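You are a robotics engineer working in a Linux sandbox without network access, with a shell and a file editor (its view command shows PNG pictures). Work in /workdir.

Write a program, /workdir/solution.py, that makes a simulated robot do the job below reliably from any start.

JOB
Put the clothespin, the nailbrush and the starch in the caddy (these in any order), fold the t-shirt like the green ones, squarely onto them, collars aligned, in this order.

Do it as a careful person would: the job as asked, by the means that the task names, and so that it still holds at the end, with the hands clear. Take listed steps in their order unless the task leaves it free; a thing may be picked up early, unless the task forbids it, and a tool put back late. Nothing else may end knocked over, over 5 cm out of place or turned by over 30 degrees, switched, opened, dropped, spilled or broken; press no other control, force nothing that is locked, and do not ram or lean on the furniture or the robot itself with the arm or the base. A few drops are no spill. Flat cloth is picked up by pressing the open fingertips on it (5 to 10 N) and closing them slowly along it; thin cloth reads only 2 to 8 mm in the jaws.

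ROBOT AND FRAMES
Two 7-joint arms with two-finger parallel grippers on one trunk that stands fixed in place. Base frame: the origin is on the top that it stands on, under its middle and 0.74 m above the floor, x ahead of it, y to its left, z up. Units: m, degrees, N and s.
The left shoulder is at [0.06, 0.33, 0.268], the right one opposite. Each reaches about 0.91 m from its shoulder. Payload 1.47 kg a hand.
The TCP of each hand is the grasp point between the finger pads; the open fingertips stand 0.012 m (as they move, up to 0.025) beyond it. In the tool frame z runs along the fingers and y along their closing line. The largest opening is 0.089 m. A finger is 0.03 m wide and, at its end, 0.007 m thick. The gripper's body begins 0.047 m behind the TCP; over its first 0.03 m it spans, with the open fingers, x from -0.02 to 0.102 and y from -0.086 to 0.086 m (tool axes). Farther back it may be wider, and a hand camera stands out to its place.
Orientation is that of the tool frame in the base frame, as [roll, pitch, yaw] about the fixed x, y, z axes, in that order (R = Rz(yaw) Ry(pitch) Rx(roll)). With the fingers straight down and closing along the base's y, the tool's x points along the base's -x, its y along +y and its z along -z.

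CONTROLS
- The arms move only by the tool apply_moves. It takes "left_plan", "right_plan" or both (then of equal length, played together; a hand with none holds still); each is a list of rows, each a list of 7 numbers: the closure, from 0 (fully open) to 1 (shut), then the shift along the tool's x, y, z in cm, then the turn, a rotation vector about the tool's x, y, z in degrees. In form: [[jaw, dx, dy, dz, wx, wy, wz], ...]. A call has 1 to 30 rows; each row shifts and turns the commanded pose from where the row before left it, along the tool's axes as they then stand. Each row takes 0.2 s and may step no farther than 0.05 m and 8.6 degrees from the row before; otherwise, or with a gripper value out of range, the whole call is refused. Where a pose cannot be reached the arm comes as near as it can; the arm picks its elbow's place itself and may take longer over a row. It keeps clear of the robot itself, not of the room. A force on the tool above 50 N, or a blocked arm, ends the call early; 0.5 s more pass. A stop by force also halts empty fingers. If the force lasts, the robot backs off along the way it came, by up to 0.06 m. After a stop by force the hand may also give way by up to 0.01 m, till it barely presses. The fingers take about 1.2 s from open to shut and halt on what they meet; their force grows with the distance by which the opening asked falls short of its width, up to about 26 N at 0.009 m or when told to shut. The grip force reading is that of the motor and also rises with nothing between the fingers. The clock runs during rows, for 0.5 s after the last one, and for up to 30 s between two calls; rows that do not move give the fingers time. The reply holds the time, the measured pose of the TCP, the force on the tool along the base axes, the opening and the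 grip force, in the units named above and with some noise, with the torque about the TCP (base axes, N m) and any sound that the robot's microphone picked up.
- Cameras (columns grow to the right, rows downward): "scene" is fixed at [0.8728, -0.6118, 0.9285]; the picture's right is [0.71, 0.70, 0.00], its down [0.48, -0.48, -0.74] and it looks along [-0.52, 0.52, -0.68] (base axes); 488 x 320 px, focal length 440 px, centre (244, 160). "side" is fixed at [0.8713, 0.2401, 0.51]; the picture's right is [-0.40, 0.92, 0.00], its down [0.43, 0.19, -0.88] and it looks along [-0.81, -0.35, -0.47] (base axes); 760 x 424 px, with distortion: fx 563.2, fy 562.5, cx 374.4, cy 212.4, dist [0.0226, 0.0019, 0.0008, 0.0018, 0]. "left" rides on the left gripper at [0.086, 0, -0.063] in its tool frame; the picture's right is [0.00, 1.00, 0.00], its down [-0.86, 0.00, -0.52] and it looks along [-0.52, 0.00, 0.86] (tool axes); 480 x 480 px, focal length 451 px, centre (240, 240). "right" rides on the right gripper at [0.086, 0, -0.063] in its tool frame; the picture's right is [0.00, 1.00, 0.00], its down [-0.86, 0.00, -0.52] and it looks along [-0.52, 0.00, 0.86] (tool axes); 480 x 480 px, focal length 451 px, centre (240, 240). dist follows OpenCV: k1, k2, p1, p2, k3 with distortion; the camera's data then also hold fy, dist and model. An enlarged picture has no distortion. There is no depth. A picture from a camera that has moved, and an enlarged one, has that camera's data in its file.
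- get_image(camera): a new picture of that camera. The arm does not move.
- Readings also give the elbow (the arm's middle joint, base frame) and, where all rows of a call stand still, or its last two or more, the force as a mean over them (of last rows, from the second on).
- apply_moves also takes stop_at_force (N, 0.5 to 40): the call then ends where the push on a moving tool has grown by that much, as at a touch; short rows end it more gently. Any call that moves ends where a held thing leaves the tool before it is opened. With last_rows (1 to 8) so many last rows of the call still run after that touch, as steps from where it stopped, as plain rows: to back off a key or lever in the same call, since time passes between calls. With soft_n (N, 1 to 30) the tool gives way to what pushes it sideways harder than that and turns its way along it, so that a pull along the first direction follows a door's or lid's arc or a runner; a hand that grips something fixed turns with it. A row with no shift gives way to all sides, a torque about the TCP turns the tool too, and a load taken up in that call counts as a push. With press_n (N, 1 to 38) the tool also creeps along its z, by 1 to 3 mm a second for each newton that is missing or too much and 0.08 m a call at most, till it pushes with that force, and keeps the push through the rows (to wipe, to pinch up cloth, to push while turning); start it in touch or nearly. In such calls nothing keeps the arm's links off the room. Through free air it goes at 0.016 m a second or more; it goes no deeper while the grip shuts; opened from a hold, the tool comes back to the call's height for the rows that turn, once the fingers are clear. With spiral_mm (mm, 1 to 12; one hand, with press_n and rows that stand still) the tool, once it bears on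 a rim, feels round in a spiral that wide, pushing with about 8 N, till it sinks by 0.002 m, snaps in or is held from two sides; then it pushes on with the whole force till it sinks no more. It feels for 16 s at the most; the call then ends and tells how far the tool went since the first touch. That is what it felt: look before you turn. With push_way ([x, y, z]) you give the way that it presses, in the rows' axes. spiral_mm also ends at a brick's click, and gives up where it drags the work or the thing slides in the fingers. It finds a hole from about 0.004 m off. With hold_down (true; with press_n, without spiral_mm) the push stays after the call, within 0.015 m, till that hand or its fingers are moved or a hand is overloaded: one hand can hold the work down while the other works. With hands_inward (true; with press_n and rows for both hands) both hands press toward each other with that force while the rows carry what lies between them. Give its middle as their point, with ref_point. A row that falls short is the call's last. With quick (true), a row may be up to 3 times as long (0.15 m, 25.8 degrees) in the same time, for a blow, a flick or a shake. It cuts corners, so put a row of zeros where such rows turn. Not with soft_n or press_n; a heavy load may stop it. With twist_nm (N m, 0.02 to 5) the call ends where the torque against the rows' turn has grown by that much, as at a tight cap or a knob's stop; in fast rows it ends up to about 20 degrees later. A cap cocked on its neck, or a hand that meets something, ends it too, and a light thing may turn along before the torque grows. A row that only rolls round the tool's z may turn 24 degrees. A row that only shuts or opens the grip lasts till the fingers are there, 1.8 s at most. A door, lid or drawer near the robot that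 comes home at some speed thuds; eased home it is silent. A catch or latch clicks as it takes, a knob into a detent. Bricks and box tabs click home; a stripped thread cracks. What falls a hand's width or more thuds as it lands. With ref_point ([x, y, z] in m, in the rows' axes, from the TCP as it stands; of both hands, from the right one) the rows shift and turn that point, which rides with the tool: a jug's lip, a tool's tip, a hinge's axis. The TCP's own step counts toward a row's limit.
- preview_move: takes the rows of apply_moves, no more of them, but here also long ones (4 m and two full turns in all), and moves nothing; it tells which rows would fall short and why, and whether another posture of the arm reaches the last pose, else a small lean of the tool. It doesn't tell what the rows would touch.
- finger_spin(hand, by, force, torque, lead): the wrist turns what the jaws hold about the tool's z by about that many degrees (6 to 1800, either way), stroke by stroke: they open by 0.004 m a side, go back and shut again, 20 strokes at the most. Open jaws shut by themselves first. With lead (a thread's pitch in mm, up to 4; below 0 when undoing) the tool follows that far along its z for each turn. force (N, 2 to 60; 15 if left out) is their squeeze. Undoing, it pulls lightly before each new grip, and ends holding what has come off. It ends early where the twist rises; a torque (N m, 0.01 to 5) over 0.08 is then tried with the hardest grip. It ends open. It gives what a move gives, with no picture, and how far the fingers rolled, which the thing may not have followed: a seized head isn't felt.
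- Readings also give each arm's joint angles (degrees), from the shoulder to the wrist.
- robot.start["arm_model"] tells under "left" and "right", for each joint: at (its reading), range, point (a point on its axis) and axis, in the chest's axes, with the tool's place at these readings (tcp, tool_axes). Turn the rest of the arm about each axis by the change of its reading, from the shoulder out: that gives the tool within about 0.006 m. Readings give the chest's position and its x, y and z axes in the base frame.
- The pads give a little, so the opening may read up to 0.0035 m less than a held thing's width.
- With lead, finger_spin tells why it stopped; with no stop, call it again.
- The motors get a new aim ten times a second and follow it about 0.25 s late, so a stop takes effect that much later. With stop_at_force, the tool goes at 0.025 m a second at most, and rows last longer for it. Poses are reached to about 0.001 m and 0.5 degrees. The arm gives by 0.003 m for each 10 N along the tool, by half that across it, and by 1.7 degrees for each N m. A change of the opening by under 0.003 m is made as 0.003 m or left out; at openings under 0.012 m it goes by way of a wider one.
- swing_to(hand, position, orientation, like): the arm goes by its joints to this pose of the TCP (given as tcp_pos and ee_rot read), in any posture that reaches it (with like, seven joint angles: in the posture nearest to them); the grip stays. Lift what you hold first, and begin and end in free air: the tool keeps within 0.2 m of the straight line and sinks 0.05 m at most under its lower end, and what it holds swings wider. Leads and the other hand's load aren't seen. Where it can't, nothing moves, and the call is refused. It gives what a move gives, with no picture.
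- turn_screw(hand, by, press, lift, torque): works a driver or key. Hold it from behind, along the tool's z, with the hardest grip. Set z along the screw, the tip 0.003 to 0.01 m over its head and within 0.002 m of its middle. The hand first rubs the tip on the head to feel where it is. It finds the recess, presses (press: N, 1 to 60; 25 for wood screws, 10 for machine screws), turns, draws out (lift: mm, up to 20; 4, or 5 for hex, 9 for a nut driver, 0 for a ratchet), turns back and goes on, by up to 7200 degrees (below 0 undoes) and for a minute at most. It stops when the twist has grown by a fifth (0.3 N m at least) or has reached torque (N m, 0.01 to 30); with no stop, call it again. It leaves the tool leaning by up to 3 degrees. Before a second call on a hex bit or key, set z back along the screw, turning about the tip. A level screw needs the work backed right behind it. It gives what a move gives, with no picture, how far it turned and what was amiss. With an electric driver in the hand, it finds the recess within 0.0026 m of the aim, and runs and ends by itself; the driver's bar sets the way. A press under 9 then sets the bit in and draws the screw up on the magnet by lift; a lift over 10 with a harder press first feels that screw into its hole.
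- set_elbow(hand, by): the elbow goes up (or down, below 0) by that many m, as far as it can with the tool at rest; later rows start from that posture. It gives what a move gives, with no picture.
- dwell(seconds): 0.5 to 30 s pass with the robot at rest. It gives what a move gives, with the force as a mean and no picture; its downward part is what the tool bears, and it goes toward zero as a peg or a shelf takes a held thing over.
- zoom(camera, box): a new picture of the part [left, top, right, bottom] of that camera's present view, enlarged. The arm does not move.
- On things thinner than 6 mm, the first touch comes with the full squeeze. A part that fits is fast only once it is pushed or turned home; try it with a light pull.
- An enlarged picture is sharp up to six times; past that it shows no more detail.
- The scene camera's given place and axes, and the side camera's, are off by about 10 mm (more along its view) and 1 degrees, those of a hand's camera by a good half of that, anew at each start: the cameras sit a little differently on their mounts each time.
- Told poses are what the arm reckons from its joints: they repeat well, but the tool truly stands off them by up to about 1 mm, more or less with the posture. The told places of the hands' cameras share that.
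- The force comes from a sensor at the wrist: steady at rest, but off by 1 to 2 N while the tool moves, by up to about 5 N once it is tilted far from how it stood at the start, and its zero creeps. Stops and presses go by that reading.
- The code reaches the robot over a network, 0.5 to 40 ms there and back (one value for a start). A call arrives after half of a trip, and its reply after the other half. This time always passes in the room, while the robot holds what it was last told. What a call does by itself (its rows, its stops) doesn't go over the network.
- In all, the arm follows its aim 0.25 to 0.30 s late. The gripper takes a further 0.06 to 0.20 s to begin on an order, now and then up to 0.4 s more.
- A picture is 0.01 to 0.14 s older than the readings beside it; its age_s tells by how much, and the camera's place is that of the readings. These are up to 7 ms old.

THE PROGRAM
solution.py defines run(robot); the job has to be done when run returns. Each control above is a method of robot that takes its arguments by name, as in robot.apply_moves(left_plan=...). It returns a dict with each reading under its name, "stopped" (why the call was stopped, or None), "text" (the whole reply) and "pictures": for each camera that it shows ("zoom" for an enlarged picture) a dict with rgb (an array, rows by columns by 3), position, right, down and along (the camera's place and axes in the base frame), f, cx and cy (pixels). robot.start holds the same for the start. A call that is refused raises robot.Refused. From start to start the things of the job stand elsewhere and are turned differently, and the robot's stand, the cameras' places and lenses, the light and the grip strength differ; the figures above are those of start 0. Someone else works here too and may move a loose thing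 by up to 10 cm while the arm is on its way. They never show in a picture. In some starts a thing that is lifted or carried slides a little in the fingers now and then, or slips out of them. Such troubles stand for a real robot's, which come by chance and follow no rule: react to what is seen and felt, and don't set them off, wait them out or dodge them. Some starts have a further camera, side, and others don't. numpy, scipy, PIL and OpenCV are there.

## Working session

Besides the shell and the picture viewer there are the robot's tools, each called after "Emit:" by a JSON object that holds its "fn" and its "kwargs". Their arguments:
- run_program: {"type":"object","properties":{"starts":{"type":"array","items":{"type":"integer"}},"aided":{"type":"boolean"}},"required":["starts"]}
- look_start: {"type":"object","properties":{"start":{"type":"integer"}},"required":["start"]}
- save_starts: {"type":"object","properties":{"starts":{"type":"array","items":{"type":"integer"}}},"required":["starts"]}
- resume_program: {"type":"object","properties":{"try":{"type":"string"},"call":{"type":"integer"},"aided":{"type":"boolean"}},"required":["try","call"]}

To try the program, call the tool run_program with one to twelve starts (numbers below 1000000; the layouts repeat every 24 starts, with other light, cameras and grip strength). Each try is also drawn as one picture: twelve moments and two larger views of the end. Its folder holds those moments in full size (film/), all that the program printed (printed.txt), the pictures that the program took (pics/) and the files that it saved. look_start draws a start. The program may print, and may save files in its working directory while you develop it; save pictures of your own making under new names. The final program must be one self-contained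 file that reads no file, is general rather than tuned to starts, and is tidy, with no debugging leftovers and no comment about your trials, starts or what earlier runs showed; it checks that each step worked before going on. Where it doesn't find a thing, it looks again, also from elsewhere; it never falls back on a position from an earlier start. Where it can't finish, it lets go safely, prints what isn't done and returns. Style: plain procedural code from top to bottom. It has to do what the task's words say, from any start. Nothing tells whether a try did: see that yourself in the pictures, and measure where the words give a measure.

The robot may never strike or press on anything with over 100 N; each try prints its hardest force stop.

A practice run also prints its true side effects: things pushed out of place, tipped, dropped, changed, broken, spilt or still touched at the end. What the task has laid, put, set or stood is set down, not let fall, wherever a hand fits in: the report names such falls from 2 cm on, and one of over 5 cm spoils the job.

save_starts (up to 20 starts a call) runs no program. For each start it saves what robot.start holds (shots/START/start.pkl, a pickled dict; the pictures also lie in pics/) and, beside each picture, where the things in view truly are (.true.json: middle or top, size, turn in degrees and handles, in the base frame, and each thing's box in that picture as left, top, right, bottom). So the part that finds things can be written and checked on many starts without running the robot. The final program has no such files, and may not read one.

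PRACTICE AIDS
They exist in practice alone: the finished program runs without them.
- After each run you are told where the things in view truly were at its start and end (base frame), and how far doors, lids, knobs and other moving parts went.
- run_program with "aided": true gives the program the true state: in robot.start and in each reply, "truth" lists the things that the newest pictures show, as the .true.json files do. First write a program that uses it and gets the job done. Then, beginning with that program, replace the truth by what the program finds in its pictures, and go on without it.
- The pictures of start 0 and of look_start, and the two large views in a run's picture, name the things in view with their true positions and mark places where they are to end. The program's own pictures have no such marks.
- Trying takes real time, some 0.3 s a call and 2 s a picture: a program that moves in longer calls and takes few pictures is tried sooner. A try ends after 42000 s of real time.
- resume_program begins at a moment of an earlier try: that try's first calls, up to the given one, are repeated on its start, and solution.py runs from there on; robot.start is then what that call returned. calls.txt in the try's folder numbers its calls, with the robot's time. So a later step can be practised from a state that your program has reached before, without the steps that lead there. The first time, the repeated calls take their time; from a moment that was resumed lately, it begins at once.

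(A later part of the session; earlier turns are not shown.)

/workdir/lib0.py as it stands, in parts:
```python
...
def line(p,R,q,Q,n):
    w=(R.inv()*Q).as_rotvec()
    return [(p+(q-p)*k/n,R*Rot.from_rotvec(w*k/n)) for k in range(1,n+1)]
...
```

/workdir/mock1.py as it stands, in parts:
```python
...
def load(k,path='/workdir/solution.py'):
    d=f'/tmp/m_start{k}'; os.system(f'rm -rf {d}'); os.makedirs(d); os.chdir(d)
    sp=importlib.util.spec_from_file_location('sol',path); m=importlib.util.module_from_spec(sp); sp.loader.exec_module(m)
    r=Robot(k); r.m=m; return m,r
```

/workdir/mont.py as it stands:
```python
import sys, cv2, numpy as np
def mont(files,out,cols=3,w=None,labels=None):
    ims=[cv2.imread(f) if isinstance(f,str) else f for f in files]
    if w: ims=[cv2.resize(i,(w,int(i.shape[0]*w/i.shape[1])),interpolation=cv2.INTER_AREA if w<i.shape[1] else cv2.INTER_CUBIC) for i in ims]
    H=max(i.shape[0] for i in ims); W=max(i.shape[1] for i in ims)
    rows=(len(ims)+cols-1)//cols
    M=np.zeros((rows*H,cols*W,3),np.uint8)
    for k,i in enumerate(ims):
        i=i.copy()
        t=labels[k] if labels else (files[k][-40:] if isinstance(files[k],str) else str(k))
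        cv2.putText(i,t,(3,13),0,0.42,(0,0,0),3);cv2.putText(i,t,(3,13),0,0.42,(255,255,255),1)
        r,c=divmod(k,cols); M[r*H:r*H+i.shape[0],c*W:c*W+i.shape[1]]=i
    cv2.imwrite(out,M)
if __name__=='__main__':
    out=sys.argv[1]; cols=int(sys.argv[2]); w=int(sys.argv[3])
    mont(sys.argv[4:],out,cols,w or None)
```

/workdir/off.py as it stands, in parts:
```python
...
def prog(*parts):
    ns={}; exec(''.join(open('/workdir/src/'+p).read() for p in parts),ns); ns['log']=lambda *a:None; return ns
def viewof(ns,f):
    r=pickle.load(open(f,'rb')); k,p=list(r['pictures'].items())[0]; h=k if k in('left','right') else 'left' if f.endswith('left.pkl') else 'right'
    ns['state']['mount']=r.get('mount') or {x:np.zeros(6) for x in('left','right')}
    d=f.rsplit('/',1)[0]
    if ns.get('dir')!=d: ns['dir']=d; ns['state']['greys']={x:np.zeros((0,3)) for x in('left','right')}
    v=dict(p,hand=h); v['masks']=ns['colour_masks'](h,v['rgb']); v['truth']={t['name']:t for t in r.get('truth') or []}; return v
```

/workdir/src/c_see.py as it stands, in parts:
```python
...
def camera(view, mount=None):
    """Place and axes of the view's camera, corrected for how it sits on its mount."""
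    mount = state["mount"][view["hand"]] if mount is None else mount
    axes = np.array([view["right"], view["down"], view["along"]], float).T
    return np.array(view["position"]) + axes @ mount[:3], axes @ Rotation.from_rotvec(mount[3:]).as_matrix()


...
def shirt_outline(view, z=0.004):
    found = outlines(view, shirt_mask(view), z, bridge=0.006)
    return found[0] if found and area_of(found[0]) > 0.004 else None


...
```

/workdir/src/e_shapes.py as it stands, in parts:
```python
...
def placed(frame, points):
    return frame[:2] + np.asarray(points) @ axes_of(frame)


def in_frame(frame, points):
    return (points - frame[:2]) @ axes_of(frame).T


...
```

```bash
cd /workdir; cp -r src src_012; for d in runs/012_*; do echo "== $d"; head -1 $d/log.txt | cut -c1-200; grep -E "^(failed|NOTDONE|flat|bundle|result|refused|Trace|.*Error|SystemExit)" $d/log.txt | cut -c1-130; done; cat show.py; cat crop.py
```

```text
== runs/012_start101
4 {'far': 0.54, 'crease': 0.099, 'cross': 0.245, 'limit': 4500, 'force': 8, 'tilt': 20, 'over': 0.005, 'inset': 0.02, 'jaws': 0.06, 'gather': 0.048}
failed ['nailbrush'] ['nailbrush']
flat [-0.037  0.038 -2.765] work [0.096 0.015 0.597] gap 0.0391 body 0.16326530612244897 collar 0.29591836734693877 shoulders 0.0
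flat [ 1.650e-01  7.000e-03 -8.935e+00] work [0.096 0.015 0.597] gap 0.0365 body 0.6581632653061225 collar 0.0 shoulders 0.0
flat [0.123 0.041 2.782] work [0.096 0.015 0.597] gap 0.0362 body 0.5816326530612245 collar 0.0 shoulders 0.0
flat [ 0.138  0.02  11.841] work [0.096 0.015 0.597] gap 0.0346 body 0.5255102040816326 collar 0.0 shoulders 0.0
Traceback (most recent call last):
SystemExit
== runs/012_start126
5 {'far': 0.54, 'crease': 0.099, 'cross': 0.245, 'limit': 4500, 'force': 8, 'tilt': 20, 'over': 0.02, 'inset': 0.013, 'jaws': 0.046, 'gather': 0.035}
failed [] []
flat [ 0.031  0.13  -1.301] work [0.097 0.015 0.579] gap 0.0381 body 0.14285714285714285 collar 0.2653061224489796 shoulders 0.0
flat [ 1.7600e-01  8.0000e-03 -1.2975e+01] work [0.097 0.015 0.579] gap 0.033 body 0.6683673469387755 collar 0.0 shoulders 0.0
flat [0.095 0.021 0.929] work [0.097 0.015 0.579] gap 0.0096 body 1.0 collar 1.0 shoulders 1.0
bundle 0.22 0.188 0.904
result [-0.003  0.004  0.025  0.021] fill 0.85 turn 1.6 {'name': 'yellow t-shirt', 'centre': [0.386, 0.284, 0.056], 'corners': [[0
result [0.007 0.03  0.01  0.002] fill 0.794 turn -1.2 {'name': 'yellow t-shirt', 'centre': [0.396, 0.304, 0.054], 'corners': [[0.2
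result [0.009 0.016 0.01  0.016] fill 0.804 turn -0.1 {'name': 'yellow t-shirt', 'centre': [0.26, 0.625, 0.053], 'corners': [[0.15
== runs/012_start151
6 {'far': 0.57, 'crease': 0.099, 'cross': 0.245, 'limit': 4500, 'force': 8, 'tilt': 35, 'over': 0.005, 'inset': 0.02, 'jaws': 0.06, 'gather': 0.048}
failed [] []
flat [ 1.4100e-01 -1.7000e-02  3.6988e+01] work [0.098 0.015 0.593] gap 0.0471 body 0.20408163265306123 collar 0.18877551020408162
flat [  0.165   0.015 -14.065] work [0.098 0.015 0.593] gap 0.0346 body 0.7397959183673469 collar 0.0 shoulders 0.0
flat [0.084 0.016 1.733] work [0.098 0.015 0.593] gap 0.0095 body 1.0 collar 1.0 shoulders 1.0
bundle 0.22 0.198 0.896
result [-0.009  0.017  0.026  0.02 ] fill 0.832 turn 3.6 {'name': 'yellow t-shirt', 'centre': [0.372, 0.303, 0.056], 'corners': [[
result [0.004 0.024 0.015 0.023] fill 0.773 turn 1.8 {'name': 'yellow t-shirt', 'centre': [0.384, 0.31, 0.054], 'corners': [[0.299
result [0.007 0.02  0.009 0.021] fill 0.799 turn 0.1 {'name': 'yellow t-shirt', 'centre': [0.374, 0.488, 0.053], 'corners': [[0.27
== runs/012_start177
7 {'far': 0.57, 'crease': 0.099, 'cross': 0.245, 'limit': 4500, 'force': 8, 'tilt': 35, 'over': 0.005, 'inset': 0.013, 'jaws': 0.046, 'gather': 0.035}
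failed [] []
flat [-0.03  -0.076 28.322] work [ 0.098 -0.022 -0.276] gap 0.0391 body 0.16326530612244897 collar 0.2755102040816326 shoulders 0.
flat [ 0.133 -0.038 -1.644] work [ 0.098 -0.022 -0.276] gap 0.0309 body 0.8061224489795918 collar 0.0 shoulders 0.0
flat [  0.148  -0.026 -12.651] work [ 0.098 -0.022 -0.276] gap 0.0318 body 0.7551020408163265 collar 0.0 shoulders 0.0
flat [ 0.099 -0.017 -2.015] work [ 0.098 -0.022 -0.276] gap 0.008 body 1.0 collar 1.0 shoulders 1.0
bundle 0.213 0.195 0.907
result [-0.004  0.009  0.011  0.004] fill 0.76 turn -3.0 {'name': 'yellow t-shirt', 'centre': [0.402, 0.279, 0.059], 'corners': [[
result [0.002 0.006 0.003 0.007] fill 0.769 turn 1.1 {'name': 'yellow t-shirt', 'centre': [0.307, 0.342, 0.059], 'corners': [[0.18
== runs/012_start204
8 {'far': 0.57, 'crease': 0.099, 'cross': 0.245, 'limit': 4500, 'force': 8, 'tilt': 20, 'over': 0.02, 'inset': 0.02, 'jaws': 0.06, 'gather': 0.048}
failed [] []
flat [ 0.203 -0.032 30.709] work [0.099 0.001 0.122] gap 0.0474 body 0.2755102040816326 collar 0.0 shoulders 0.0
flat [ 0.145 -0.015 -6.619] work [0.099 0.001 0.122] gap 0.0312 body 0.7806122448979592 collar 0.0 shoulders 0.0
flat [ 0.093 -0.     2.392] work [0.099 0.001 0.122] gap 0.007 body 1.0 collar 1.0 shoulders 1.0
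bundle 0.22 0.193 0.888
result [-0.005  0.008  0.021  0.015] fill 0.872 turn 2.0 {'name': 'yellow t-shirt', 'centre': [0.378, 0.276, 0.054], 'corners': [[
result [-0.005  0.029  0.014  0.011] fill 0.801 turn 0.3 {'name': 'yellow t-shirt', 'centre': [0.379, 0.284, 0.053], 'corners': [[
result [0.005 0.019 0.005 0.02 ] fill 0.803 turn -0.0 {'name': 'yellow t-shirt', 'centre': [0.239, 0.555, 0.053], 'corners': [[0.1
== runs/012_start231
9 {'far': 0.57, 'crease': 0.099, 'cross': 0.245, 'limit': 4500, 'force': 8, 'tilt': 20, 'over': 0.005, 'inset': 0.013, 'jaws': 0.046, 'gather': 0.035}
failed [] []
flat [ 0.258  0.095 25.028] work [0.144 0.014 0.309] gap 0.0474 body 0.2755102040816326 collar 0.0 shoulders 0.0
flat [0.174 0.029 8.856] work [0.144 0.014 0.309] gap 0.0308 body 0.5663265306122449 collar 0.0 shoulders 0.0
flat [0.141 0.018 1.477] work [0.144 0.014 0.309] gap 0.0058 body 1.0 collar 1.0 shoulders 1.0
bundle 0.222 0.186 0.915
result [-0.001  0.004  0.023  0.011] fill 0.859 turn 4.9 {'name': 'yellow t-shirt', 'centre': [0.391, 0.314, 0.057], 'corners': [[
result [0.005 0.016 0.009 0.019] fill 0.774 turn -0.4 {'name': 'yellow t-shirt', 'centre': [0.4, 0.321, 0.055], 'corners': [[0.293
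result [0.008 0.017 0.006 0.017] fill 0.779 turn 0.2 {'name': 'yellow t-shirt', 'centre': [0.423, 0.518, 0.055], 'corners': [[0.31
== runs/012_start256
10 {'far': 0.57, 'crease': 0.099, 'cross': 0.245, 'limit': 4500, 'force': 8, 'tilt': 35, 'over': 0.005, 'inset': 0.02, 'jaws': 0.06, 'gather': 0.048}
failed [] []
flat [ 0.142  0.079 24.959] work [0.08  0.015 7.944] gap 0.048 body 0.2857142857142857 collar 0.0 shoulders 0.0
flat [  0.03    0.053 -12.33 ] work [0.08  0.015 7.944] gap 0.0272 body 0.7908163265306123 collar 1.0 shoulders 0.6020408163265306
flat [0.081 0.016 8.62 ] work [0.08  0.015 7.944] gap 0.0054 body 1.0 collar 1.0 shoulders 1.0
bundle 0.227 0.188 0.897
result [0.012 0.004 0.024 0.011] fill 0.74 turn 6.4 {'name': 'yellow t-shirt', 'centre': [0.386, 0.381, 0.056], 'corners': [[0.234
result [0.014 0.01  0.013 0.008] fill 0.855 turn 0.9 {'name': 'yellow t-shirt', 'centre': [0.305, 0.596, 0.056], 'corners': [[0.15
== runs/012_start285
11 {'far': 0.57, 'crease': 0.099, 'cross': 0.245, 'limit': 4500, 'force': 8, 'tilt': 35, 'over': 0.02, 'inset': 0.013, 'jaws': 0.046, 'gather': 0.035}
failed [] []
flat [ 0.028  0.033 -4.903] work [0.145 0.002 0.082] gap 0.0383 body 0.14285714285714285 collar 0.2755102040816326 shoulders 0.0
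flat [ 0.167  0.02  16.095] work [0.145 0.002 0.082] gap 0.0332 body 0.5102040816326531 collar 0.0 shoulders 0.0
flat [0.137 0.021 2.707] work [0.145 0.002 0.082] gap 0.0096 body 1.0 collar 1.0 shoulders 0.9183673469387755
bundle 0.23 0.188 0.889
result [-0.002 -0.004  0.023  0.019] fill 0.793 turn -1.6 {'name': 'yellow t-shirt', 'centre': [0.364, 0.31, 0.054], 'corners': [[
result [ 0.005  0.039 -0.003  0.033] fill 0.77 turn -3.6 {'name': 'yellow t-shirt', 'centre': [0.37, 0.33, 0.051], 'corners': [[0.
result [ 0.002  0.03  -0.     0.03 ] fill 0.791 turn -3.0 {'name': 'yellow t-shirt', 'centre': [0.341, 0.44, 0.05], 'corners': [[0
== runs/012_start289
0 {'far': 0.54, 'crease': 0.099, 'cross': 0.245, 'limit': 4500, 'force': 8, 'tilt': 20, 'over': 0.005, 'inset': 0.02, 'jaws': 0.06, 'gather': 0.048}
failed [] []
flat [ -0.066   0.115 -49.086] work [0.08  0.015 7.939] gap 0.0646 body 0.0 collar 0.0 shoulders 0.0
flat [0.128 0.012 0.102] work [0.08  0.015 7.939] gap 0.0302 body 0.7755102040816326 collar 0.0 shoulders 0.0
flat [0.08  0.019 9.987] work [0.08  0.015 7.939] gap 0.0074 body 1.0 collar 1.0 shoulders 1.0
refused right [ 1.0000e-01  1.7000e-01  1.6000e-01  1.8999e+02 -0.0000e+00 -0.0000e+00
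bundle 0.227 0.191 0.882
result [-0.003  0.007  0.019  0.014] fill 0.849 turn -1.8 {'name': 'yellow t-shirt', 'centre': [0.389, 0.35, 0.056], 'corners': [[
result [0.008 0.009 0.008 0.009] fill 0.862 turn -0.2 {'name': 'yellow t-shirt', 'centre': [0.328, 0.443, 0.055], 'corners': [[0.2
== runs/012_start312
1 {'far': 0.54, 'crease': 0.099, 'cross': 0.245, 'limit': 4500, 'force': 8, 'tilt': 20, 'over': 0.005, 'inset': 0.013, 'jaws': 0.046, 'gather': 0.035}
failed [] []
flat [ 0.195  0.051 12.802] work [0.08  0.015 8.164] gap 0.0477 body 0.2755102040816326 collar 0.0 shoulders 0.0
flat [ 0.11   0.029 22.387] work [0.08  0.015 8.164] gap 0.0346 body 0.413265306122449 collar 0.0 shoulders 0.0
flat [ 0.073  0.025 11.51 ] work [0.08  0.015 8.164] gap 0.0071 body 1.0 collar 1.0 shoulders 1.0
refused right [ 9.0000e-02  1.8000e-01  1.6000e-01  1.9151e+02 -0.0000e+00 -0.0000e+00
NOTDONE a move ended early (stopped in row 4 (left hand): the arm was blocked (arm near the other arm); the commanded pose is now 
refused left [ 3.700e-01  2.800e-01  1.700e-01  1.915e+02 -3.100e-01  4.000e-02
refused right [ 9.0000e-02  1.8000e-01  1.6000e-01  1.9151e+02 -0.0000e+00 -0.0000e+00
bundle 0.221 0.195 0.878
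result [-0.     0.008  0.024  0.017] fill 0.772 turn 4.0 {'name': 'yellow t-shirt', 'centre': [0.373, 0.363, 0.055], 'corners': [[
result [0.011 0.013 0.011 0.012] fill 0.781 turn -0.8 {'name': 'yellow t-shirt', 'centre': [0.191, 0.514, 0.055], 'corners': [[0.0
== runs/012_start50
2 {'far': 0.54, 'crease': 0.099, 'cross': 0.245, 'limit': 4500, 'force': 8, 'tilt': 35, 'over': 0.02, 'inset': 0.02, 'jaws': 0.06, 'gather': 0.048}
failed [] []
flat [ 0.042  0.021 13.442] work [0.098 0.014 0.573] gap 0.0381 body 0.14285714285714285 collar 0.28061224489795916 shoulders 0.0
flat [ 0.128  0.017 15.447] work [0.098 0.014 0.573] gap 0.0324 body 0.5204081632653061 collar 0.0 shoulders 0.0
flat [ 0.099 -0.006  0.574] work [0.098 0.014 0.573] gap 0.0167 body 0.923469387755102 collar 1.0 shoulders 0.2653061224489796
flat [ 0.066  0.017 -7.145] work [0.098 0.014 0.573] gap 0.0161 body 0.9540816326530612 collar 1.0 shoulders 0.4744897959183674
bundle 0.235 0.221 0.851
NOTDONE the folded t-shirt is not of the pile's size
flat [  0.29    0.272 -58.352] work [0.098 0.014 0.573] gap 0.0485 body 0.29591836734693877 collar 0.3163265306122449 shoulders 0.
Traceback (most recent call last):
SystemExit
== runs/012_start75
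3 {'far': 0.54, 'crease': 0.099, 'cross': 0.245, 'limit': 4500, 'force': 8, 'tilt': 35, 'over': 0.005, 'inset': 0.013, 'jaws': 0.046, 'gather': 0.035}
failed [] []
flat [ 0.139 -0.174 36.617] work [ 0.08  -0.015 -7.542] gap 0.0472 body 0.2857142857142857 collar 0.0 shoulders 0.0
flat [ 0.008 -0.032 -0.771] work [ 0.08  -0.015 -7.542] gap 0.0354 body 0.5969387755102041 collar 1.0 shoulders 0.0153061224489795
flat [ 0.082 -0.009 -6.609] work [ 0.08  -0.015 -7.542] gap 0.0057 body 1.0 collar 1.0 shoulders 1.0
refused left [ 1.1000e-01 -1.4000e-01  1.6000e-01  1.7424e+02 -0.0000e+00  0.0000e+00
refused right [ 3.6000e-01 -2.7000e-01  1.6000e-01  1.7424e+02 -0.0000e+00  0.0000e+00
bundle 0.226 0.194 0.871
result [-0.002  0.007  0.026  0.015] fill 0.839 turn 4.3 {'name': 'yellow t-shirt', 'centre': [0.375, 0.251, 0.054], 'corners': [[
result [0.01  0.024 0.014 0.021] fill 0.752 turn 3.3 {'name': 'yellow t-shirt', 'centre': [0.385, 0.261, 0.054], 'corners': [[0.26
result [0.01  0.022 0.009 0.021] fill 0.778 turn 0.3 {'name': 'yellow t-shirt', 'centre': [0.306, 0.272, 0.054], 'corners': [[0.17
#!/usr/bin/env python3
# usage: show.py out cols width pattern...   (patterns relative to runs/)
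import sys,glob,pickle,cv2,numpy as np
from mont import mont
def img(f):
    r=pickle.load(open(f,'rb')); return np.ascontiguousarray(list(r['pictures'].values())[0]['rgb'][...,::-1])
def square(i,w):
    s=w/max(i.shape[:2]); return cv2.resize(i,None,fx=s,fy=s,interpolation=cv2.INTER_AREA if s<1 else cv2.INTER_CUBIC)
if __name__=='__main__':
    fs=[f for p in sys.argv[4:] for f in sorted(glob.glob('runs/'+p+'.pkl'))]
    mont([square(img(f),int(sys.argv[3])) for f in fs],'view/'+sys.argv[1]+'.png',int(sys.argv[2]),None,[f.split('start')[1][:-4] for f in fs]); print(len(fs))
#!/usr/bin/env python3
# crop.py cols scale(px/m) glob... : top-down rectified crops round the shirt (x down? no: x up)
import sys
from off import *
from mont import mont
ns=prog('a_head.py','b_move.py','c_see.py','e_shapes.py'); globals().update(ns)
ims=[];N=[]; S=float(sys.argv[2]); hx,hy=map(float,sys.argv[3].split(','))
for f in [f for p in sys.argv[4:] for f in sorted(glob.glob('runs/'+p+'.pkl'))]:
    for g in sorted(glob.glob(f.rsplit('/',1)[0]+'/0[1-4]_*'+f.split('_')[-1])): viewof(ns,g)
    v=viewof(ns,f); o=shirt_outline(v)
    if o is None: continue
    m=(o.min(0)+o.max(0))/2; X,Y=np.arange(hx,-hx,-1/S),np.arange(hy,-hy,-1/S)
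    G=m+np.dstack(np.meshgrid(X,Y,indexing='ij')).reshape(-1,2); c,ax=camera(v); r=(np.c_[G,np.full(len(G),.006)]-c)@ax; px=np.float32(r[:,:2]/r[:,2:]*v['f']+239.5).reshape(len(X),len(Y),2)
    im=cv2.remap(v['rgb'],px,None,cv2.INTER_CUBIC)[...,::-1].copy(); ims.append(im); N.append(f.split('start')[1][:-4].replace('_left',''))
mont(ims,'view/a.png',int(sys.argv[1]),None,N); print(len(ims))
```

```bash
cd /workdir; ls runs/012_start289/*.pkl | xargs -n1 basename | tr '\n' ' '; echo; for d in runs/012_*; do ls $d/*_lay_left.pkl 2>/dev/null | tail -1; done > /tmp/l.txt; ./crop.py 5 1100 0.15,0.14 '012_*/*_lay_left'; cp view/a.png view/b.png; ./crop.py 6 900 0.14,0.13 '012_*/*_cross_left'
```

```text
01_survey_left.pkl 02_survey_right.pkl 03_survey_left.pkl 04_survey_right.pkl 05_survey_left.pkl 06_survey_right.pkl 07_survey_left.pkl 08_survey_right.pkl 09_survey_left.pkl 10_survey_right.pkl 11_survey_left.pkl 12_items_right.pkl 13_items_right.pkl 14_items_right.pkl 15_items_right.pkl 16_items_right.pkl 17_items_right.pkl 18_items_right.pkl 19_items_right.pkl 20_items_right.pkl 21_items_right.pkl 22_items_right.pkl 23_items_right.pkl 24_items_right.pkl 25_room_right.pkl 26_o0_left.pkl 27_ends0_left.pkl 28_o1_left.pkl 29_o2_left.pkl 30_side1_left.pkl 31_side2_left.pkl 32_cross_left.pkl 33_cross_scene.pkl 34_cross_side.pkl 35_dock_left.pkl 36_dock_left.pkl 37_dock_left.pkl 38_lay_overscene.pkl 39_lay_overside.pkl 40_lay_downscene.pkl 41_lay_downside.pkl 42_lay_left.pkl 43_lay_resscene.pkl 44_lay_resside.pkl 45_home_left.pkl 46_home_left.pkl 47_home_left.pkl 48_home_resscene.pkl 49_home_resside.pkl 50_back_right.pkl 
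10
11
```

View /workdir/view/b.png

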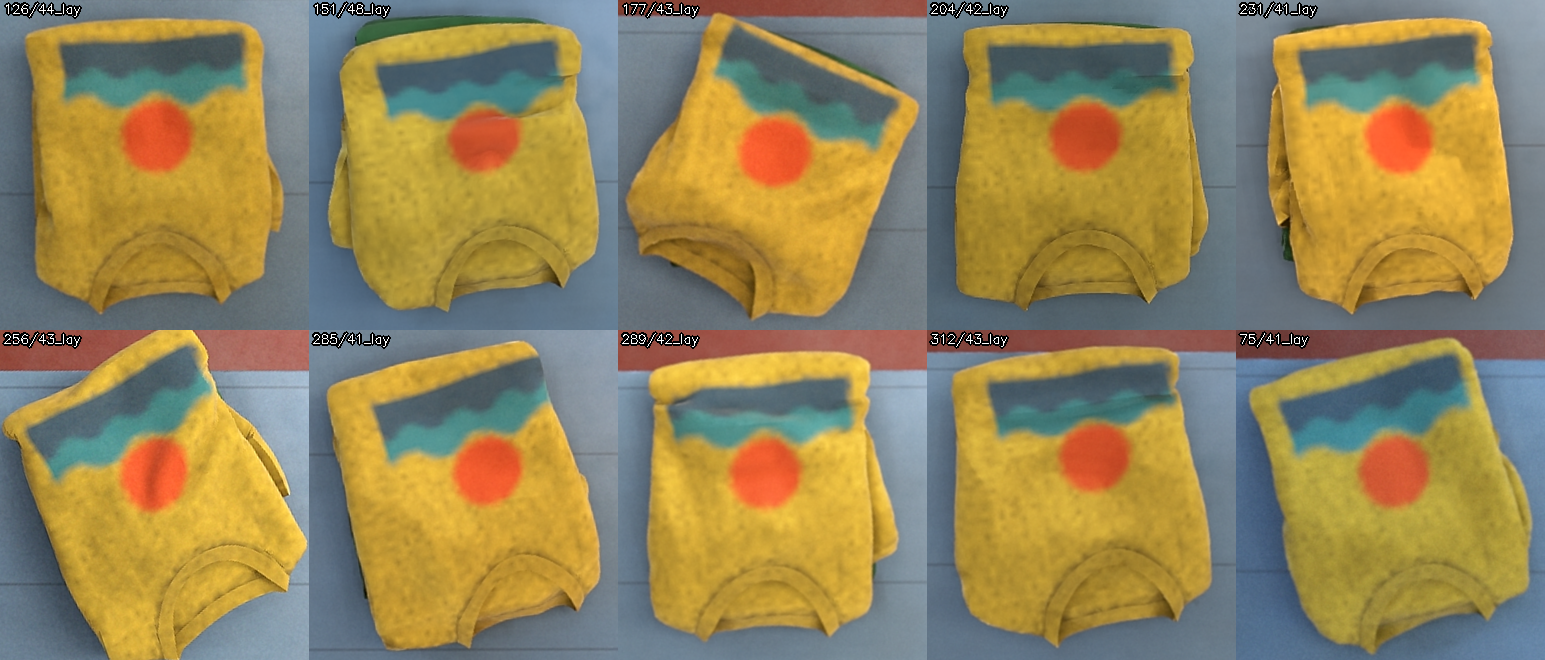

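View /workdir/view/a.png

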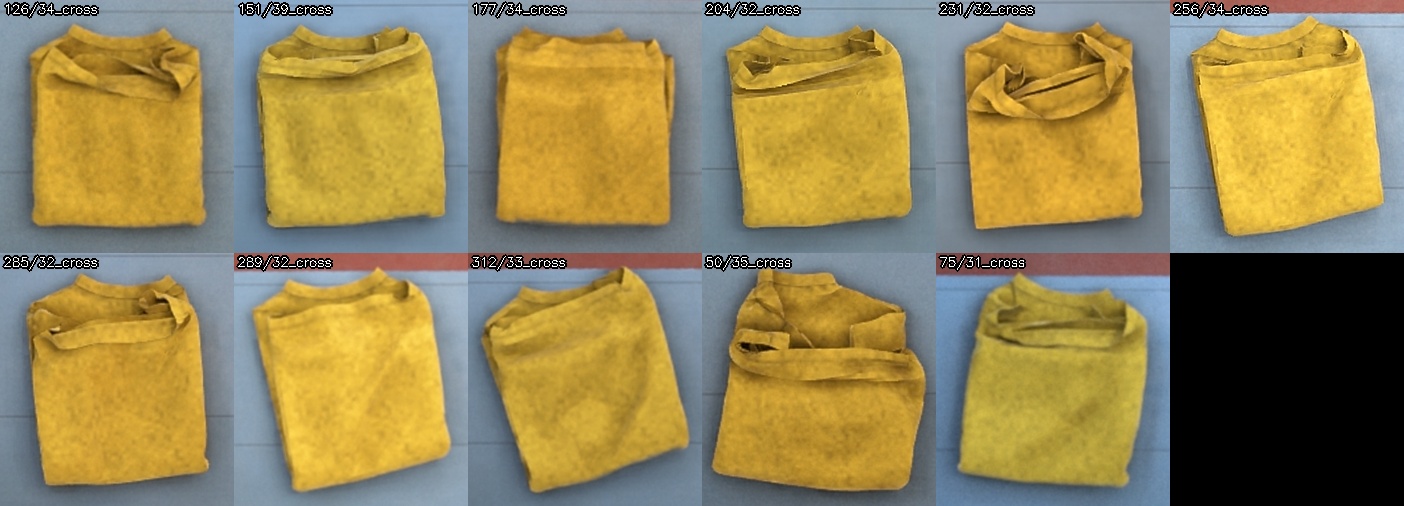

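```bash
cd /workdir; grep -h "^result" runs/012_start289/log.txt | head -1; cat off.py; python3 - <<'E'
import pickle
r=pickle.load(open('/workdir/runs/012_start289/42_lay_left.pkl','rb'))
for t in r['truth']: print(t)
E
cat start0/pics/000_scene.json | head -40 | tr -d '\n ' | cut -c1-600
```

```text
result [-0.003  0.007  0.019  0.014] fill 0.849 turn -1.8 {'name': 'yellow t-shirt', 'centre': [0.389, 0.35, 0.056], 'corners': [[0.268, 0.435, 0.041], [0.28, 0.26, 0.037], [0.479, 0.264, 0.072], [0.47, 0.441, 0.05]], 'top_z': 0.081, 'own_corners': [[0.317, 0.26, 0.043], [0.322, 0.379, 0.047], [0.334, 0.332, 0.054], [0.35, 0.392, 0.056]], 'lies_open': 0.29, 'neck': [0.264, 0.347, 0.034]} [([0.385, 0.348, 0.031], 93.0), ([0.382, 0.352, 0.01], 89.0)]
# offline access to the program's functions
import pickle,glob,sys,numpy as np,cv2
def prog(*parts):
    ns={}; exec(''.join(open('/workdir/src/'+p).read() for p in parts),ns); ns['log']=lambda *a:None; return ns
def viewof(ns,f):
    r=pickle.load(open(f,'rb')); k,p=list(r['pictures'].items())[0]; h=k if k in('left','right') else 'left' if f.endswith('left.pkl') else 'right'
    ns['state']['mount']=r.get('mount') or {x:np.zeros(6) for x in('left','right')}
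    d=f.rsplit('/',1)[0]
    if ns.get('dir')!=d: ns['dir']=d; ns['state']['greys']={x:np.zeros((0,3)) for x in('left','right')}
    v=dict(p,hand=h); v['masks']=ns['colour_masks'](h,v['rgb']); v['truth']={t['name']:t for t in r.get('truth') or []}; return v
{'name': 'clothespin', 'centre': [0.207, -0.275, 0.012], 'size': [0.085, 0.022, 0.016], 'yaw': 180.0, 'tilt': 0, 'foot_top_z': [0.004, 0.02]}
{'name': 'line caddy', 'top': [0.222, -0.307, 0.004], 'size': [0.129, 0.144], 'yaw': 90.0}
{'name': 'nailbrush', 'centre': [0.198, -0.326, 0.016], 'size': [0.078, 0.03, 0.024], 'yaw': -2.0, 'tilt': 0, 'foot_top_z': [0.004, 0.028]}
{'name': 'starch', 'centre': [0.274, -0.305, 0.017], 'size': [0.066, 0.036, 0.026], 'yaw': -90.0, 'tilt': 0, 'foot_top_z': [0.004, 0.03]}
{'name': 'yellow t-shirt', 'centre': [0.389, 0.35, 0.056], 'corners': [[0.268, 0.435, 0.041], [0.28, 0.26, 0.037], [0.479, 0.264, 0.072], [0.47, 0.441, 0.05]], 'top_z': 0.081, 'own_corners': [[0.317, 0.26, 0.043], [0.322, 0.379, 0.047], [0.334, 0.332, 0.054], [0.35, 0.392, 0.056]], 'lies_open': 0.29, 'neck': [0.264, 0.347, 0.034]}
{'name': 'caddy', 'centre': [0.222, -0.307, 0.021], 'size': [0.135, 0.15, 0.042], 'yaw': 90.0, 'tilt': 0, 'foot_top_z': [0.0, 0.042]}
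{'name': 'folded green t-shirt', 'centre': [0.385, 0.348, 0.031], 'size': [0.189, 0.229, 0.021], 'yaw': 93.0, 'tilt': 0, 'foot_top_z': [0.021, 0.042]}
{'name': 'folded green t-shirt', 'centre': [0.382, 0.352, 0.01], 'size': [0.189, 0.229, 0.021], 'yaw': 89.0, 'tilt': 0, 'foot_top_z': [-0.002, 0.022]}
{"position":[0.8728,-0.6118,0.9285],"right":[0.7101,0.7041,0.0],"down":[0.4768,-0.4809,-0.7357],"along":[-0.518,0.5225,-0.6773],"f":439.6,"cx":244.0,"cy":160.0,"age_s":0.114}
```

```bash
cd /workdir; grep -E "^\s+\[(lay|cross)\]|^corner|^side|^refit" runs/012_start204/log.txt | cut -c1-330; ls -la --time-style=full-iso runs/012_start204/*.pkl | awk '{print substr($7,1,8), $9}' | sed 's/runs.*\///' | tr '\n' ' '
```

```text
side 1 {'right': [0.05, 0.143], 'left': [0.318, 0.212]}
side 1 {'right': [0.05, 0.075], 'left': [0.389, 0.078]}
refit [ 0.084 -0.004  3.601] 0.0051 s -0.016 0.432 [(-140, 91), (-146, 92), (-149, 92), (-152, 91), (-157, 88), (-209, 87), (-233, 89), (-246, 90), (-225, 90), (-160, 90)]
side -1 {'left': [0.05, -0.127], 'right': [0.315, -0.23]}
side -1 {'left': [0.05, -0.078], 'right': [0.221, -0.078]}
refit [ 0.078 -0.011  3.941] 0.0038 s -0.014 0.435 [(-84, 87), (-87, 88), (-87, 89), (-89, 89), (-91, 86), (-90, 87), (-88, 88), (-89, 90), (-89, 90), (-89, 90)]
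corner [-0.001  0.083]
corner [-0.011 -0.084]
  [cross] rows 1 t 257.9 real 15 l [0.085, 0.06, 0.121] [236, -7, -10] F[-0.2, 0.2, 0.1] o0.0334 g0.1 e-0.15 
  [cross] rows 1 t 263.0 real 14 r [0.085, -0.081, 0.122] [132, -8, 9] F[0.2, 0.4, 0.1] o0.0338 g0.0 e-0.15 
  [cross] rows 3 t 264.9 real 13 l [0.085, 0.059, 0.012] [236, -7, -10] F[-0.2, 0.1, 0.2] o0.0334 g0.1 e-0.01 r [0.086, -0.081, 0.011] [132, -8, 9] F[0.1, 0.3, 0.4] o0.0338 g0.1 e0.00 
  [cross] rows 3 t 270.8 real 257 l [0.085, 0.057, 0.007] [236, -7, -10] F[-0.4, 0.3, 6.0] o0.0023 g28.3 e0.00 r [0.085, -0.077, 0.006] [132, -8, 9] F[1.1, 1.8, 6.3] o0.0046 g8.5 e0.01 
  [cross] rows 14 t 275.0 real 238 l [0.44, 0.082, 0.019] [271, -24, -11] F[-0.3, -0.1, 1.1] o0.0019 g28.1 e0.23 r [0.458, -0.055, 0.018] [97, -25, 8] F[0.4, 0.8, 1.1] o0.0046 g8.4 e0.25 
  [cross] rows 4 t 277.7 real 94 l [0.452, 0.087, 0.129] [271, -24, -11] F[-0.4, 0.1, 0.2] o0.0258 g0.1 e0.20 r [0.471, -0.06, 0.127] [97, -26, 8] F[0.2, 0.3, -0.4] o0.0262 g0.0 e0.22 
  [cross] rows 1 t 278.6 real 3 r [0.47, -0.059, 0.14] [97, -25, 8] F[0.4, 0.4, 0.0] o0.0262 g0.0 e0.22 
  [cross] rows 1 t 284.2 real 17 r [0.4, -0.45, 0.22] [240, 0, 0] F[0.0, -0.1, 0.0] o0.0638 g0.1 e-0.01 
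  [cross] rows 1 t 284.9 real 2 l [0.452, 0.087, 0.14] [271, -24, -11] F[-0.6, 0.2, 0.2] o0.0258 g0.0 e0.19 
  [cross] rows 1 t 290.0 real 15 l [0.339, 0.061, 0.54] [90, 0, -31] F[-0.2, -0.1, 0.4] o0.0885 g0.1 e0.02 
  [lay] rows 1 t 334.5 real 9 l [0.3, 0.079, 0.126] [274, 1, -8] F[-0.2, -0.1, 0.4] o0.0597 g0.1 e-0.03 
  [lay] rows 1 t 337.5 real 8 r [0.312, -0.075, 0.128] [274, -1, 12] F[0.2, 0.2, 0.3] o0.06 g0.1 e-0.04 
  [lay] rows 3 t 338.6 real 14 l [0.301, 0.077, 0.016] [274, 1, -8] F[-0.2, 0.2, 0.4] o0.0597 g0.0 e0.08 r [0.311, -0.073, 0.017] [274, -1, 12] F[0.2, 0.3, 0.3] o0.06 g0.1 e0.09 
  [lay] rows 3 t 341.8 real 226 l [0.302, 0.075, 0.007] [274, 1, -9] F[-0.9, 0.8, 7.5] o0.008 g22.5 e0.09 r [0.314, -0.07, 0.009] [274, 0, 12] F[-0.1, -0.3, 8.8] o0.008 g27.6 e0.10 
  [lay] rows 15 t 346.1 real 266 l [0.246, 0.351, 0.254] [270, -18, -10] F[-0.5, -1.1, -0.1] o0.0076 g21.3 e-0.09 r [0.247, 0.198, 0.251] [270, 0, 12] F[-0.1, 1.4, -0.1] o0.0076 g25.4 e0.14 
  [lay] rows 12 t 349.8 real 368 l [0.44, 0.352, 0.058] [270, -20, -8] F[-0.9, -0.7, 0.6] o0.0076 g21.8 e0.18 r [0.44, 0.199, 0.059] [270, -20, 12] F[-0.8, 0.9, 1.7] o0.0076 g25.6 e0.30 
  [lay] rows 4 t 352.4 real 75 l [0.45, 0.356, 0.168] [270, -20, -8] F[-0.5, 0.2, 0.1] o0.0255 g0.0 e0.14 r [0.449, 0.194, 0.167] [270, -20, 12] F[0.4, 0.7, -0.3] o0.0255 g0.0 e0.29 
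  [lay] rows 1 t 355.9 real 9 r [0.402, -0.449, 0.22] [240, 0, 0] F[0.1, 0.3, 0.0] o0.0889 g0.1 e-0.01 
  [lay] rows 1 t 358.5 real 6 l [0.378, 0.247, 0.38] [270, 0, 31] F[-0.5, 0.4, -0.3] o0.0889 g0.0 e0.02 
10:25:49 01_survey_left.pkl 10:25:50 02_survey_right.pkl 10:25:57 03_survey_left.pkl 10:25:58 04_survey_right.pkl 10:26:08 05_survey_left.pkl 10:26:09 06_survey_right.pkl 10:26:15 07_survey_left.pkl 10:26:16 08_survey_right.pkl 10:26:23 09_survey_left.pkl 10:26:23 10_survey_right.pkl 10:26:31 11_survey_left.pkl 10:26:45 12_items_right.pkl 10:26:50 13_items_right.pkl 10:26:55 14_items_right.pkl 10:26:58 15_items_right.pkl 10:27:43 16_items_right.pkl 10:27:47 17_items_right.pkl 10:27:54 18_items_right.pkl 10:27:58 19_items_right.pkl 10:29:03 20_items_right.pkl 10:29:08 21_items_right.pkl 10:29:14 22_items_right.pkl 10:29:18 23_items_right.pkl 10:30:21 24_items_right.pkl 10:31:08 25_room_right.pkl 10:31:22 26_o0_left.pkl 10:44:30 27_ends0_left.pkl 11:03:43 28_o1_left.pkl 11:16:02 29_o2_left.pkl 11:25:24 30_side1_left.pkl 11:36:25 31_side2_left.pkl 11:47:33 32_cross_left.pkl 11:47:34 33_cross_scene.pkl 11:47:35 34_cross_side.pkl 11:47:45 35_dock_left.pkl 11:48:49 36_dock_left.pkl 11:49:48 37_dock_left.pkl 11:58:31 38_lay_overscene.pkl 11:58:35 39_lay_overside.pkl 12:04:39 40_lay_downscene.pkl 12:04:41 41_lay_downside.pkl 12:06:09 42_lay_left.pkl 12:06:09 43_lay_resscene.pkl 12:06:10 44_lay_resside.pkl 12:10:23 45_relay_overscene.pkl 12:10:26 46_relay_overside.pkl 12:13:02 47_relay_downscene.pkl 12:13:04 48_relay_downside.pkl 12:14:20 49_relay_left.pkl 12:14:21 50_relay_resscene.pkl 12:14:22 51_relay_resside.pkl 12:16:23 52_home_left.pkl 12:18:07 53_home_left.pkl 12:19:28 54_home_left.pkl 12:19:31 55_home_left.pkl 12:19:32 56_home_resscene.pkl 12:20:21 57_back_right.pkl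 
```

```bash
cd /workdir; cat > tres.py <<'E'
#!/usr/bin/env python3
# tres.py run 'glob' : the shirt on the pile in the true pile frame (collar down), with true box
import sys
from off import *
from mont import mont
ns=prog('a_head.py','b_move.py','c_see.py','e_shapes.py'); globals().update(ns)
ims=[];N=[]; S=1100
for f in [f for p in sys.argv[2:] for f in sorted(glob.glob('runs/'+p+'.pkl'))]:
    d=f.rsplit('/',1)[0]
    for g in sorted(glob.glob(d+'/0[1-4]_*left.pkl')): viewof(ns,g)
    v=viewof(ns,f); G=None
    for g in sorted(glob.glob(d+'/*.pkl')):
        if g>f and G and not g.endswith(('resscene.pkl','resside.pkl')): break
        t=[t for t in pickle.load(open(g,'rb')).get('truth') or [] if 'green' in t['name']]
        if t: G=max(t,key=lambda t:t['centre'][2])
    fr=np.array([*G['centre'][:2],G['yaw']+90]); t=v['truth']['yellow t-shirt']
    X,Y=np.arange(-.15,.15,1/S),np.arange(-.14,.14,1/S)
    P=placed(fr,np.dstack(np.meshgrid(X,Y,indexing='ij')).reshape(-1,2)); c,ax=camera(v); r=(np.c_[P,np.full(len(P),.058)]-c)@ax; px=np.float32(r[:,:2]/r[:,2:]*v['f']+239.5).reshape(len(X),len(Y),2)
    im=cv2.remap(v['rgb'],px,None,cv2.INTER_CUBIC)[...,::-1].copy(); q=lambda p:(int((p[1]+.14)*S),int((p[0]+.15)*S))
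    cv2.rectangle(im,q((-.1145,-.0945)),q((.1145,.0945)),(255,255,255),1); cv2.line(im,q((.05,0)),q((.14,0)),(255,255,255),1)
    C=in_frame(fr,np.array(t['corners'])[:,:2]); O=in_frame(fr,np.array(t['own_corners'])[:,:2]); K=in_frame(fr,np.array([t['neck'][:2]]))[0]
    for p in C: cv2.circle(im,q(p),3,(255,0,0),-1)
    for p in O: cv2.circle(im,q(p),3,(255,0,255),-1)
    cv2.circle(im,q(K),3,(0,0,0),-1)
    o=in_frame(fr,shirt_outline(v,.058))
    print(f.split('start')[1][:-9].ljust(14),'seen',(np.r_[o.min(0),o.max(0)]*1000).round().astype(int),'corners',(C*1000).round().astype(int).tolist(),'neck',(K*1000).round(),'top',t['top_z'],'mid',(in_frame(fr,np.array([t['centre'][:2]]))[0]*1000).round())
    ims.append(im); N.append(f.split('start')[1][:-9])
mont(ims,'view/a.png',int(sys.argv[1]),None,N)
E
chmod +x tres.py; ./tres.py 5 '012_*/*_lay_left'
```

```text
126/44_lay     seen [-107  -94  129  112] corners [[109, -86], [107, 97], [-99, 86], [-94, -94]] neck [122.  10.] top 0.08 mid [-2.  5.]
151/48_lay     seen [-100 -104  131  113] corners [[128, -62], [100, 107], [-88, 96], [-81, -83]] neck [122.  31.] top 0.082 mid [4. 6.]
177/43_lay     seen [-105 -101  116   93] corners [[95, 85], [-91, 94], [-101, -88], [106, -76]] neck [104. -22.] top 0.092 mid [-3. -0.]
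204/42_lay     seen [-103  -97  127  107] corners [[114, -99], [102, 94], [-93, 92], [-96, -89]] neck [121.   7.] top 0.081 mid [-1.  1.]
231/41_lay     seen [-109  -94  126  101] corners [[116, -69], [105, 96], [-100, 85], [-96, -85]] neck [122.  20.] top 0.085 mid [-4.  2.]
256/43_lay     seen [-119  -93  131  102] corners [[117, -85], [87, 101], [-110, 73], [-102, -88]] neck [115.  14.] top 0.082 mid [-12.  -0.]
285/41_lay     seen [-108  -83  127  112] corners [[118, -83], [108, 106], [-101, 88], [-100, -77]] neck [123.  31.] top 0.079 mid [1. 7.]
289/42_lay     seen [-104  -97  126  104] corners [[112, -93], [109, 82], [-89, 89], [-90, -88]] neck [121.  -5.] top 0.081 mid [-4. -2.]
312/43_lay     seen [-109  -98  128  106] corners [[106, -82], [95, 109], [-97, 89], [-95, -85]] neck [121.  24.] top 0.078 mid [-4.  4.]
75/41_lay      seen [-106  -99  132  105] corners [[119, -77], [110, 96], [-100, 77], [-95, -95]] neck [124.   9.] top 0.08 mid [1. 1.]
```

View /workdir/view/a.png

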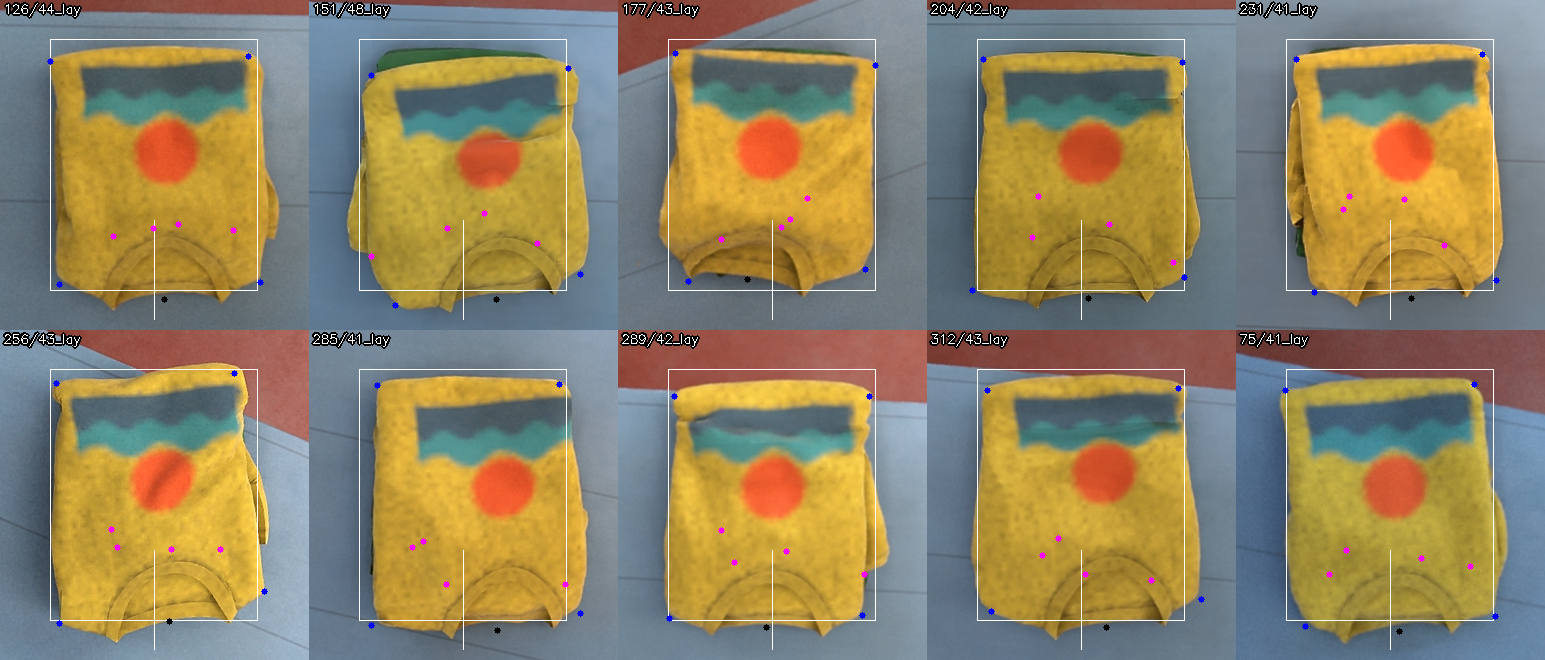

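```bash
cd /workdir; ./show.py b 5 310 '012_*/*_lay_overside' '012_*/*_lay_downside' ; ./tres.py 6 '012_*/*_relay_left'
```

```text
20
126/51_relay   seen [-117 -119  114   94] corners [[83, -125], [83, 95], [-108, 78], [-110, -111]] neck [103.   1.] top 0.081 mid [-12. -15.]
151/55_relay   seen [-112 -112  121  115] corners [[74, -121], [85, 113], [-103, 100], [-104, -85]] neck [106.  27.] top 0.075 mid [-7. -1.]
204/49_relay   seen [-103 -117  120  103] corners [[97, -113], [94, 104], [-97, 85], [-97, -98]] neck [110.  -5.] top 0.077 mid [-2. -7.]
231/48_relay   seen [-116 -106  113  108] corners [[91, -93], [81, 110], [-107, 86], [-111, -93]] neck [102.  13.] top 0.077 mid [-13.  -5.]
285/48_relay   seen [-115 -126  101  126] corners [[76, -143], [65, 104], [-105, 74], [-107, -104]] neck [81. 58.] top 0.078 mid [-10. -11.]
75/48_relay    seen [-118 -114  120  111] corners [[96, -110], [79, 111], [-118, 71], [-108, -103]] neck [104.  17.] top 0.074 mid [-11.  -7.]
```

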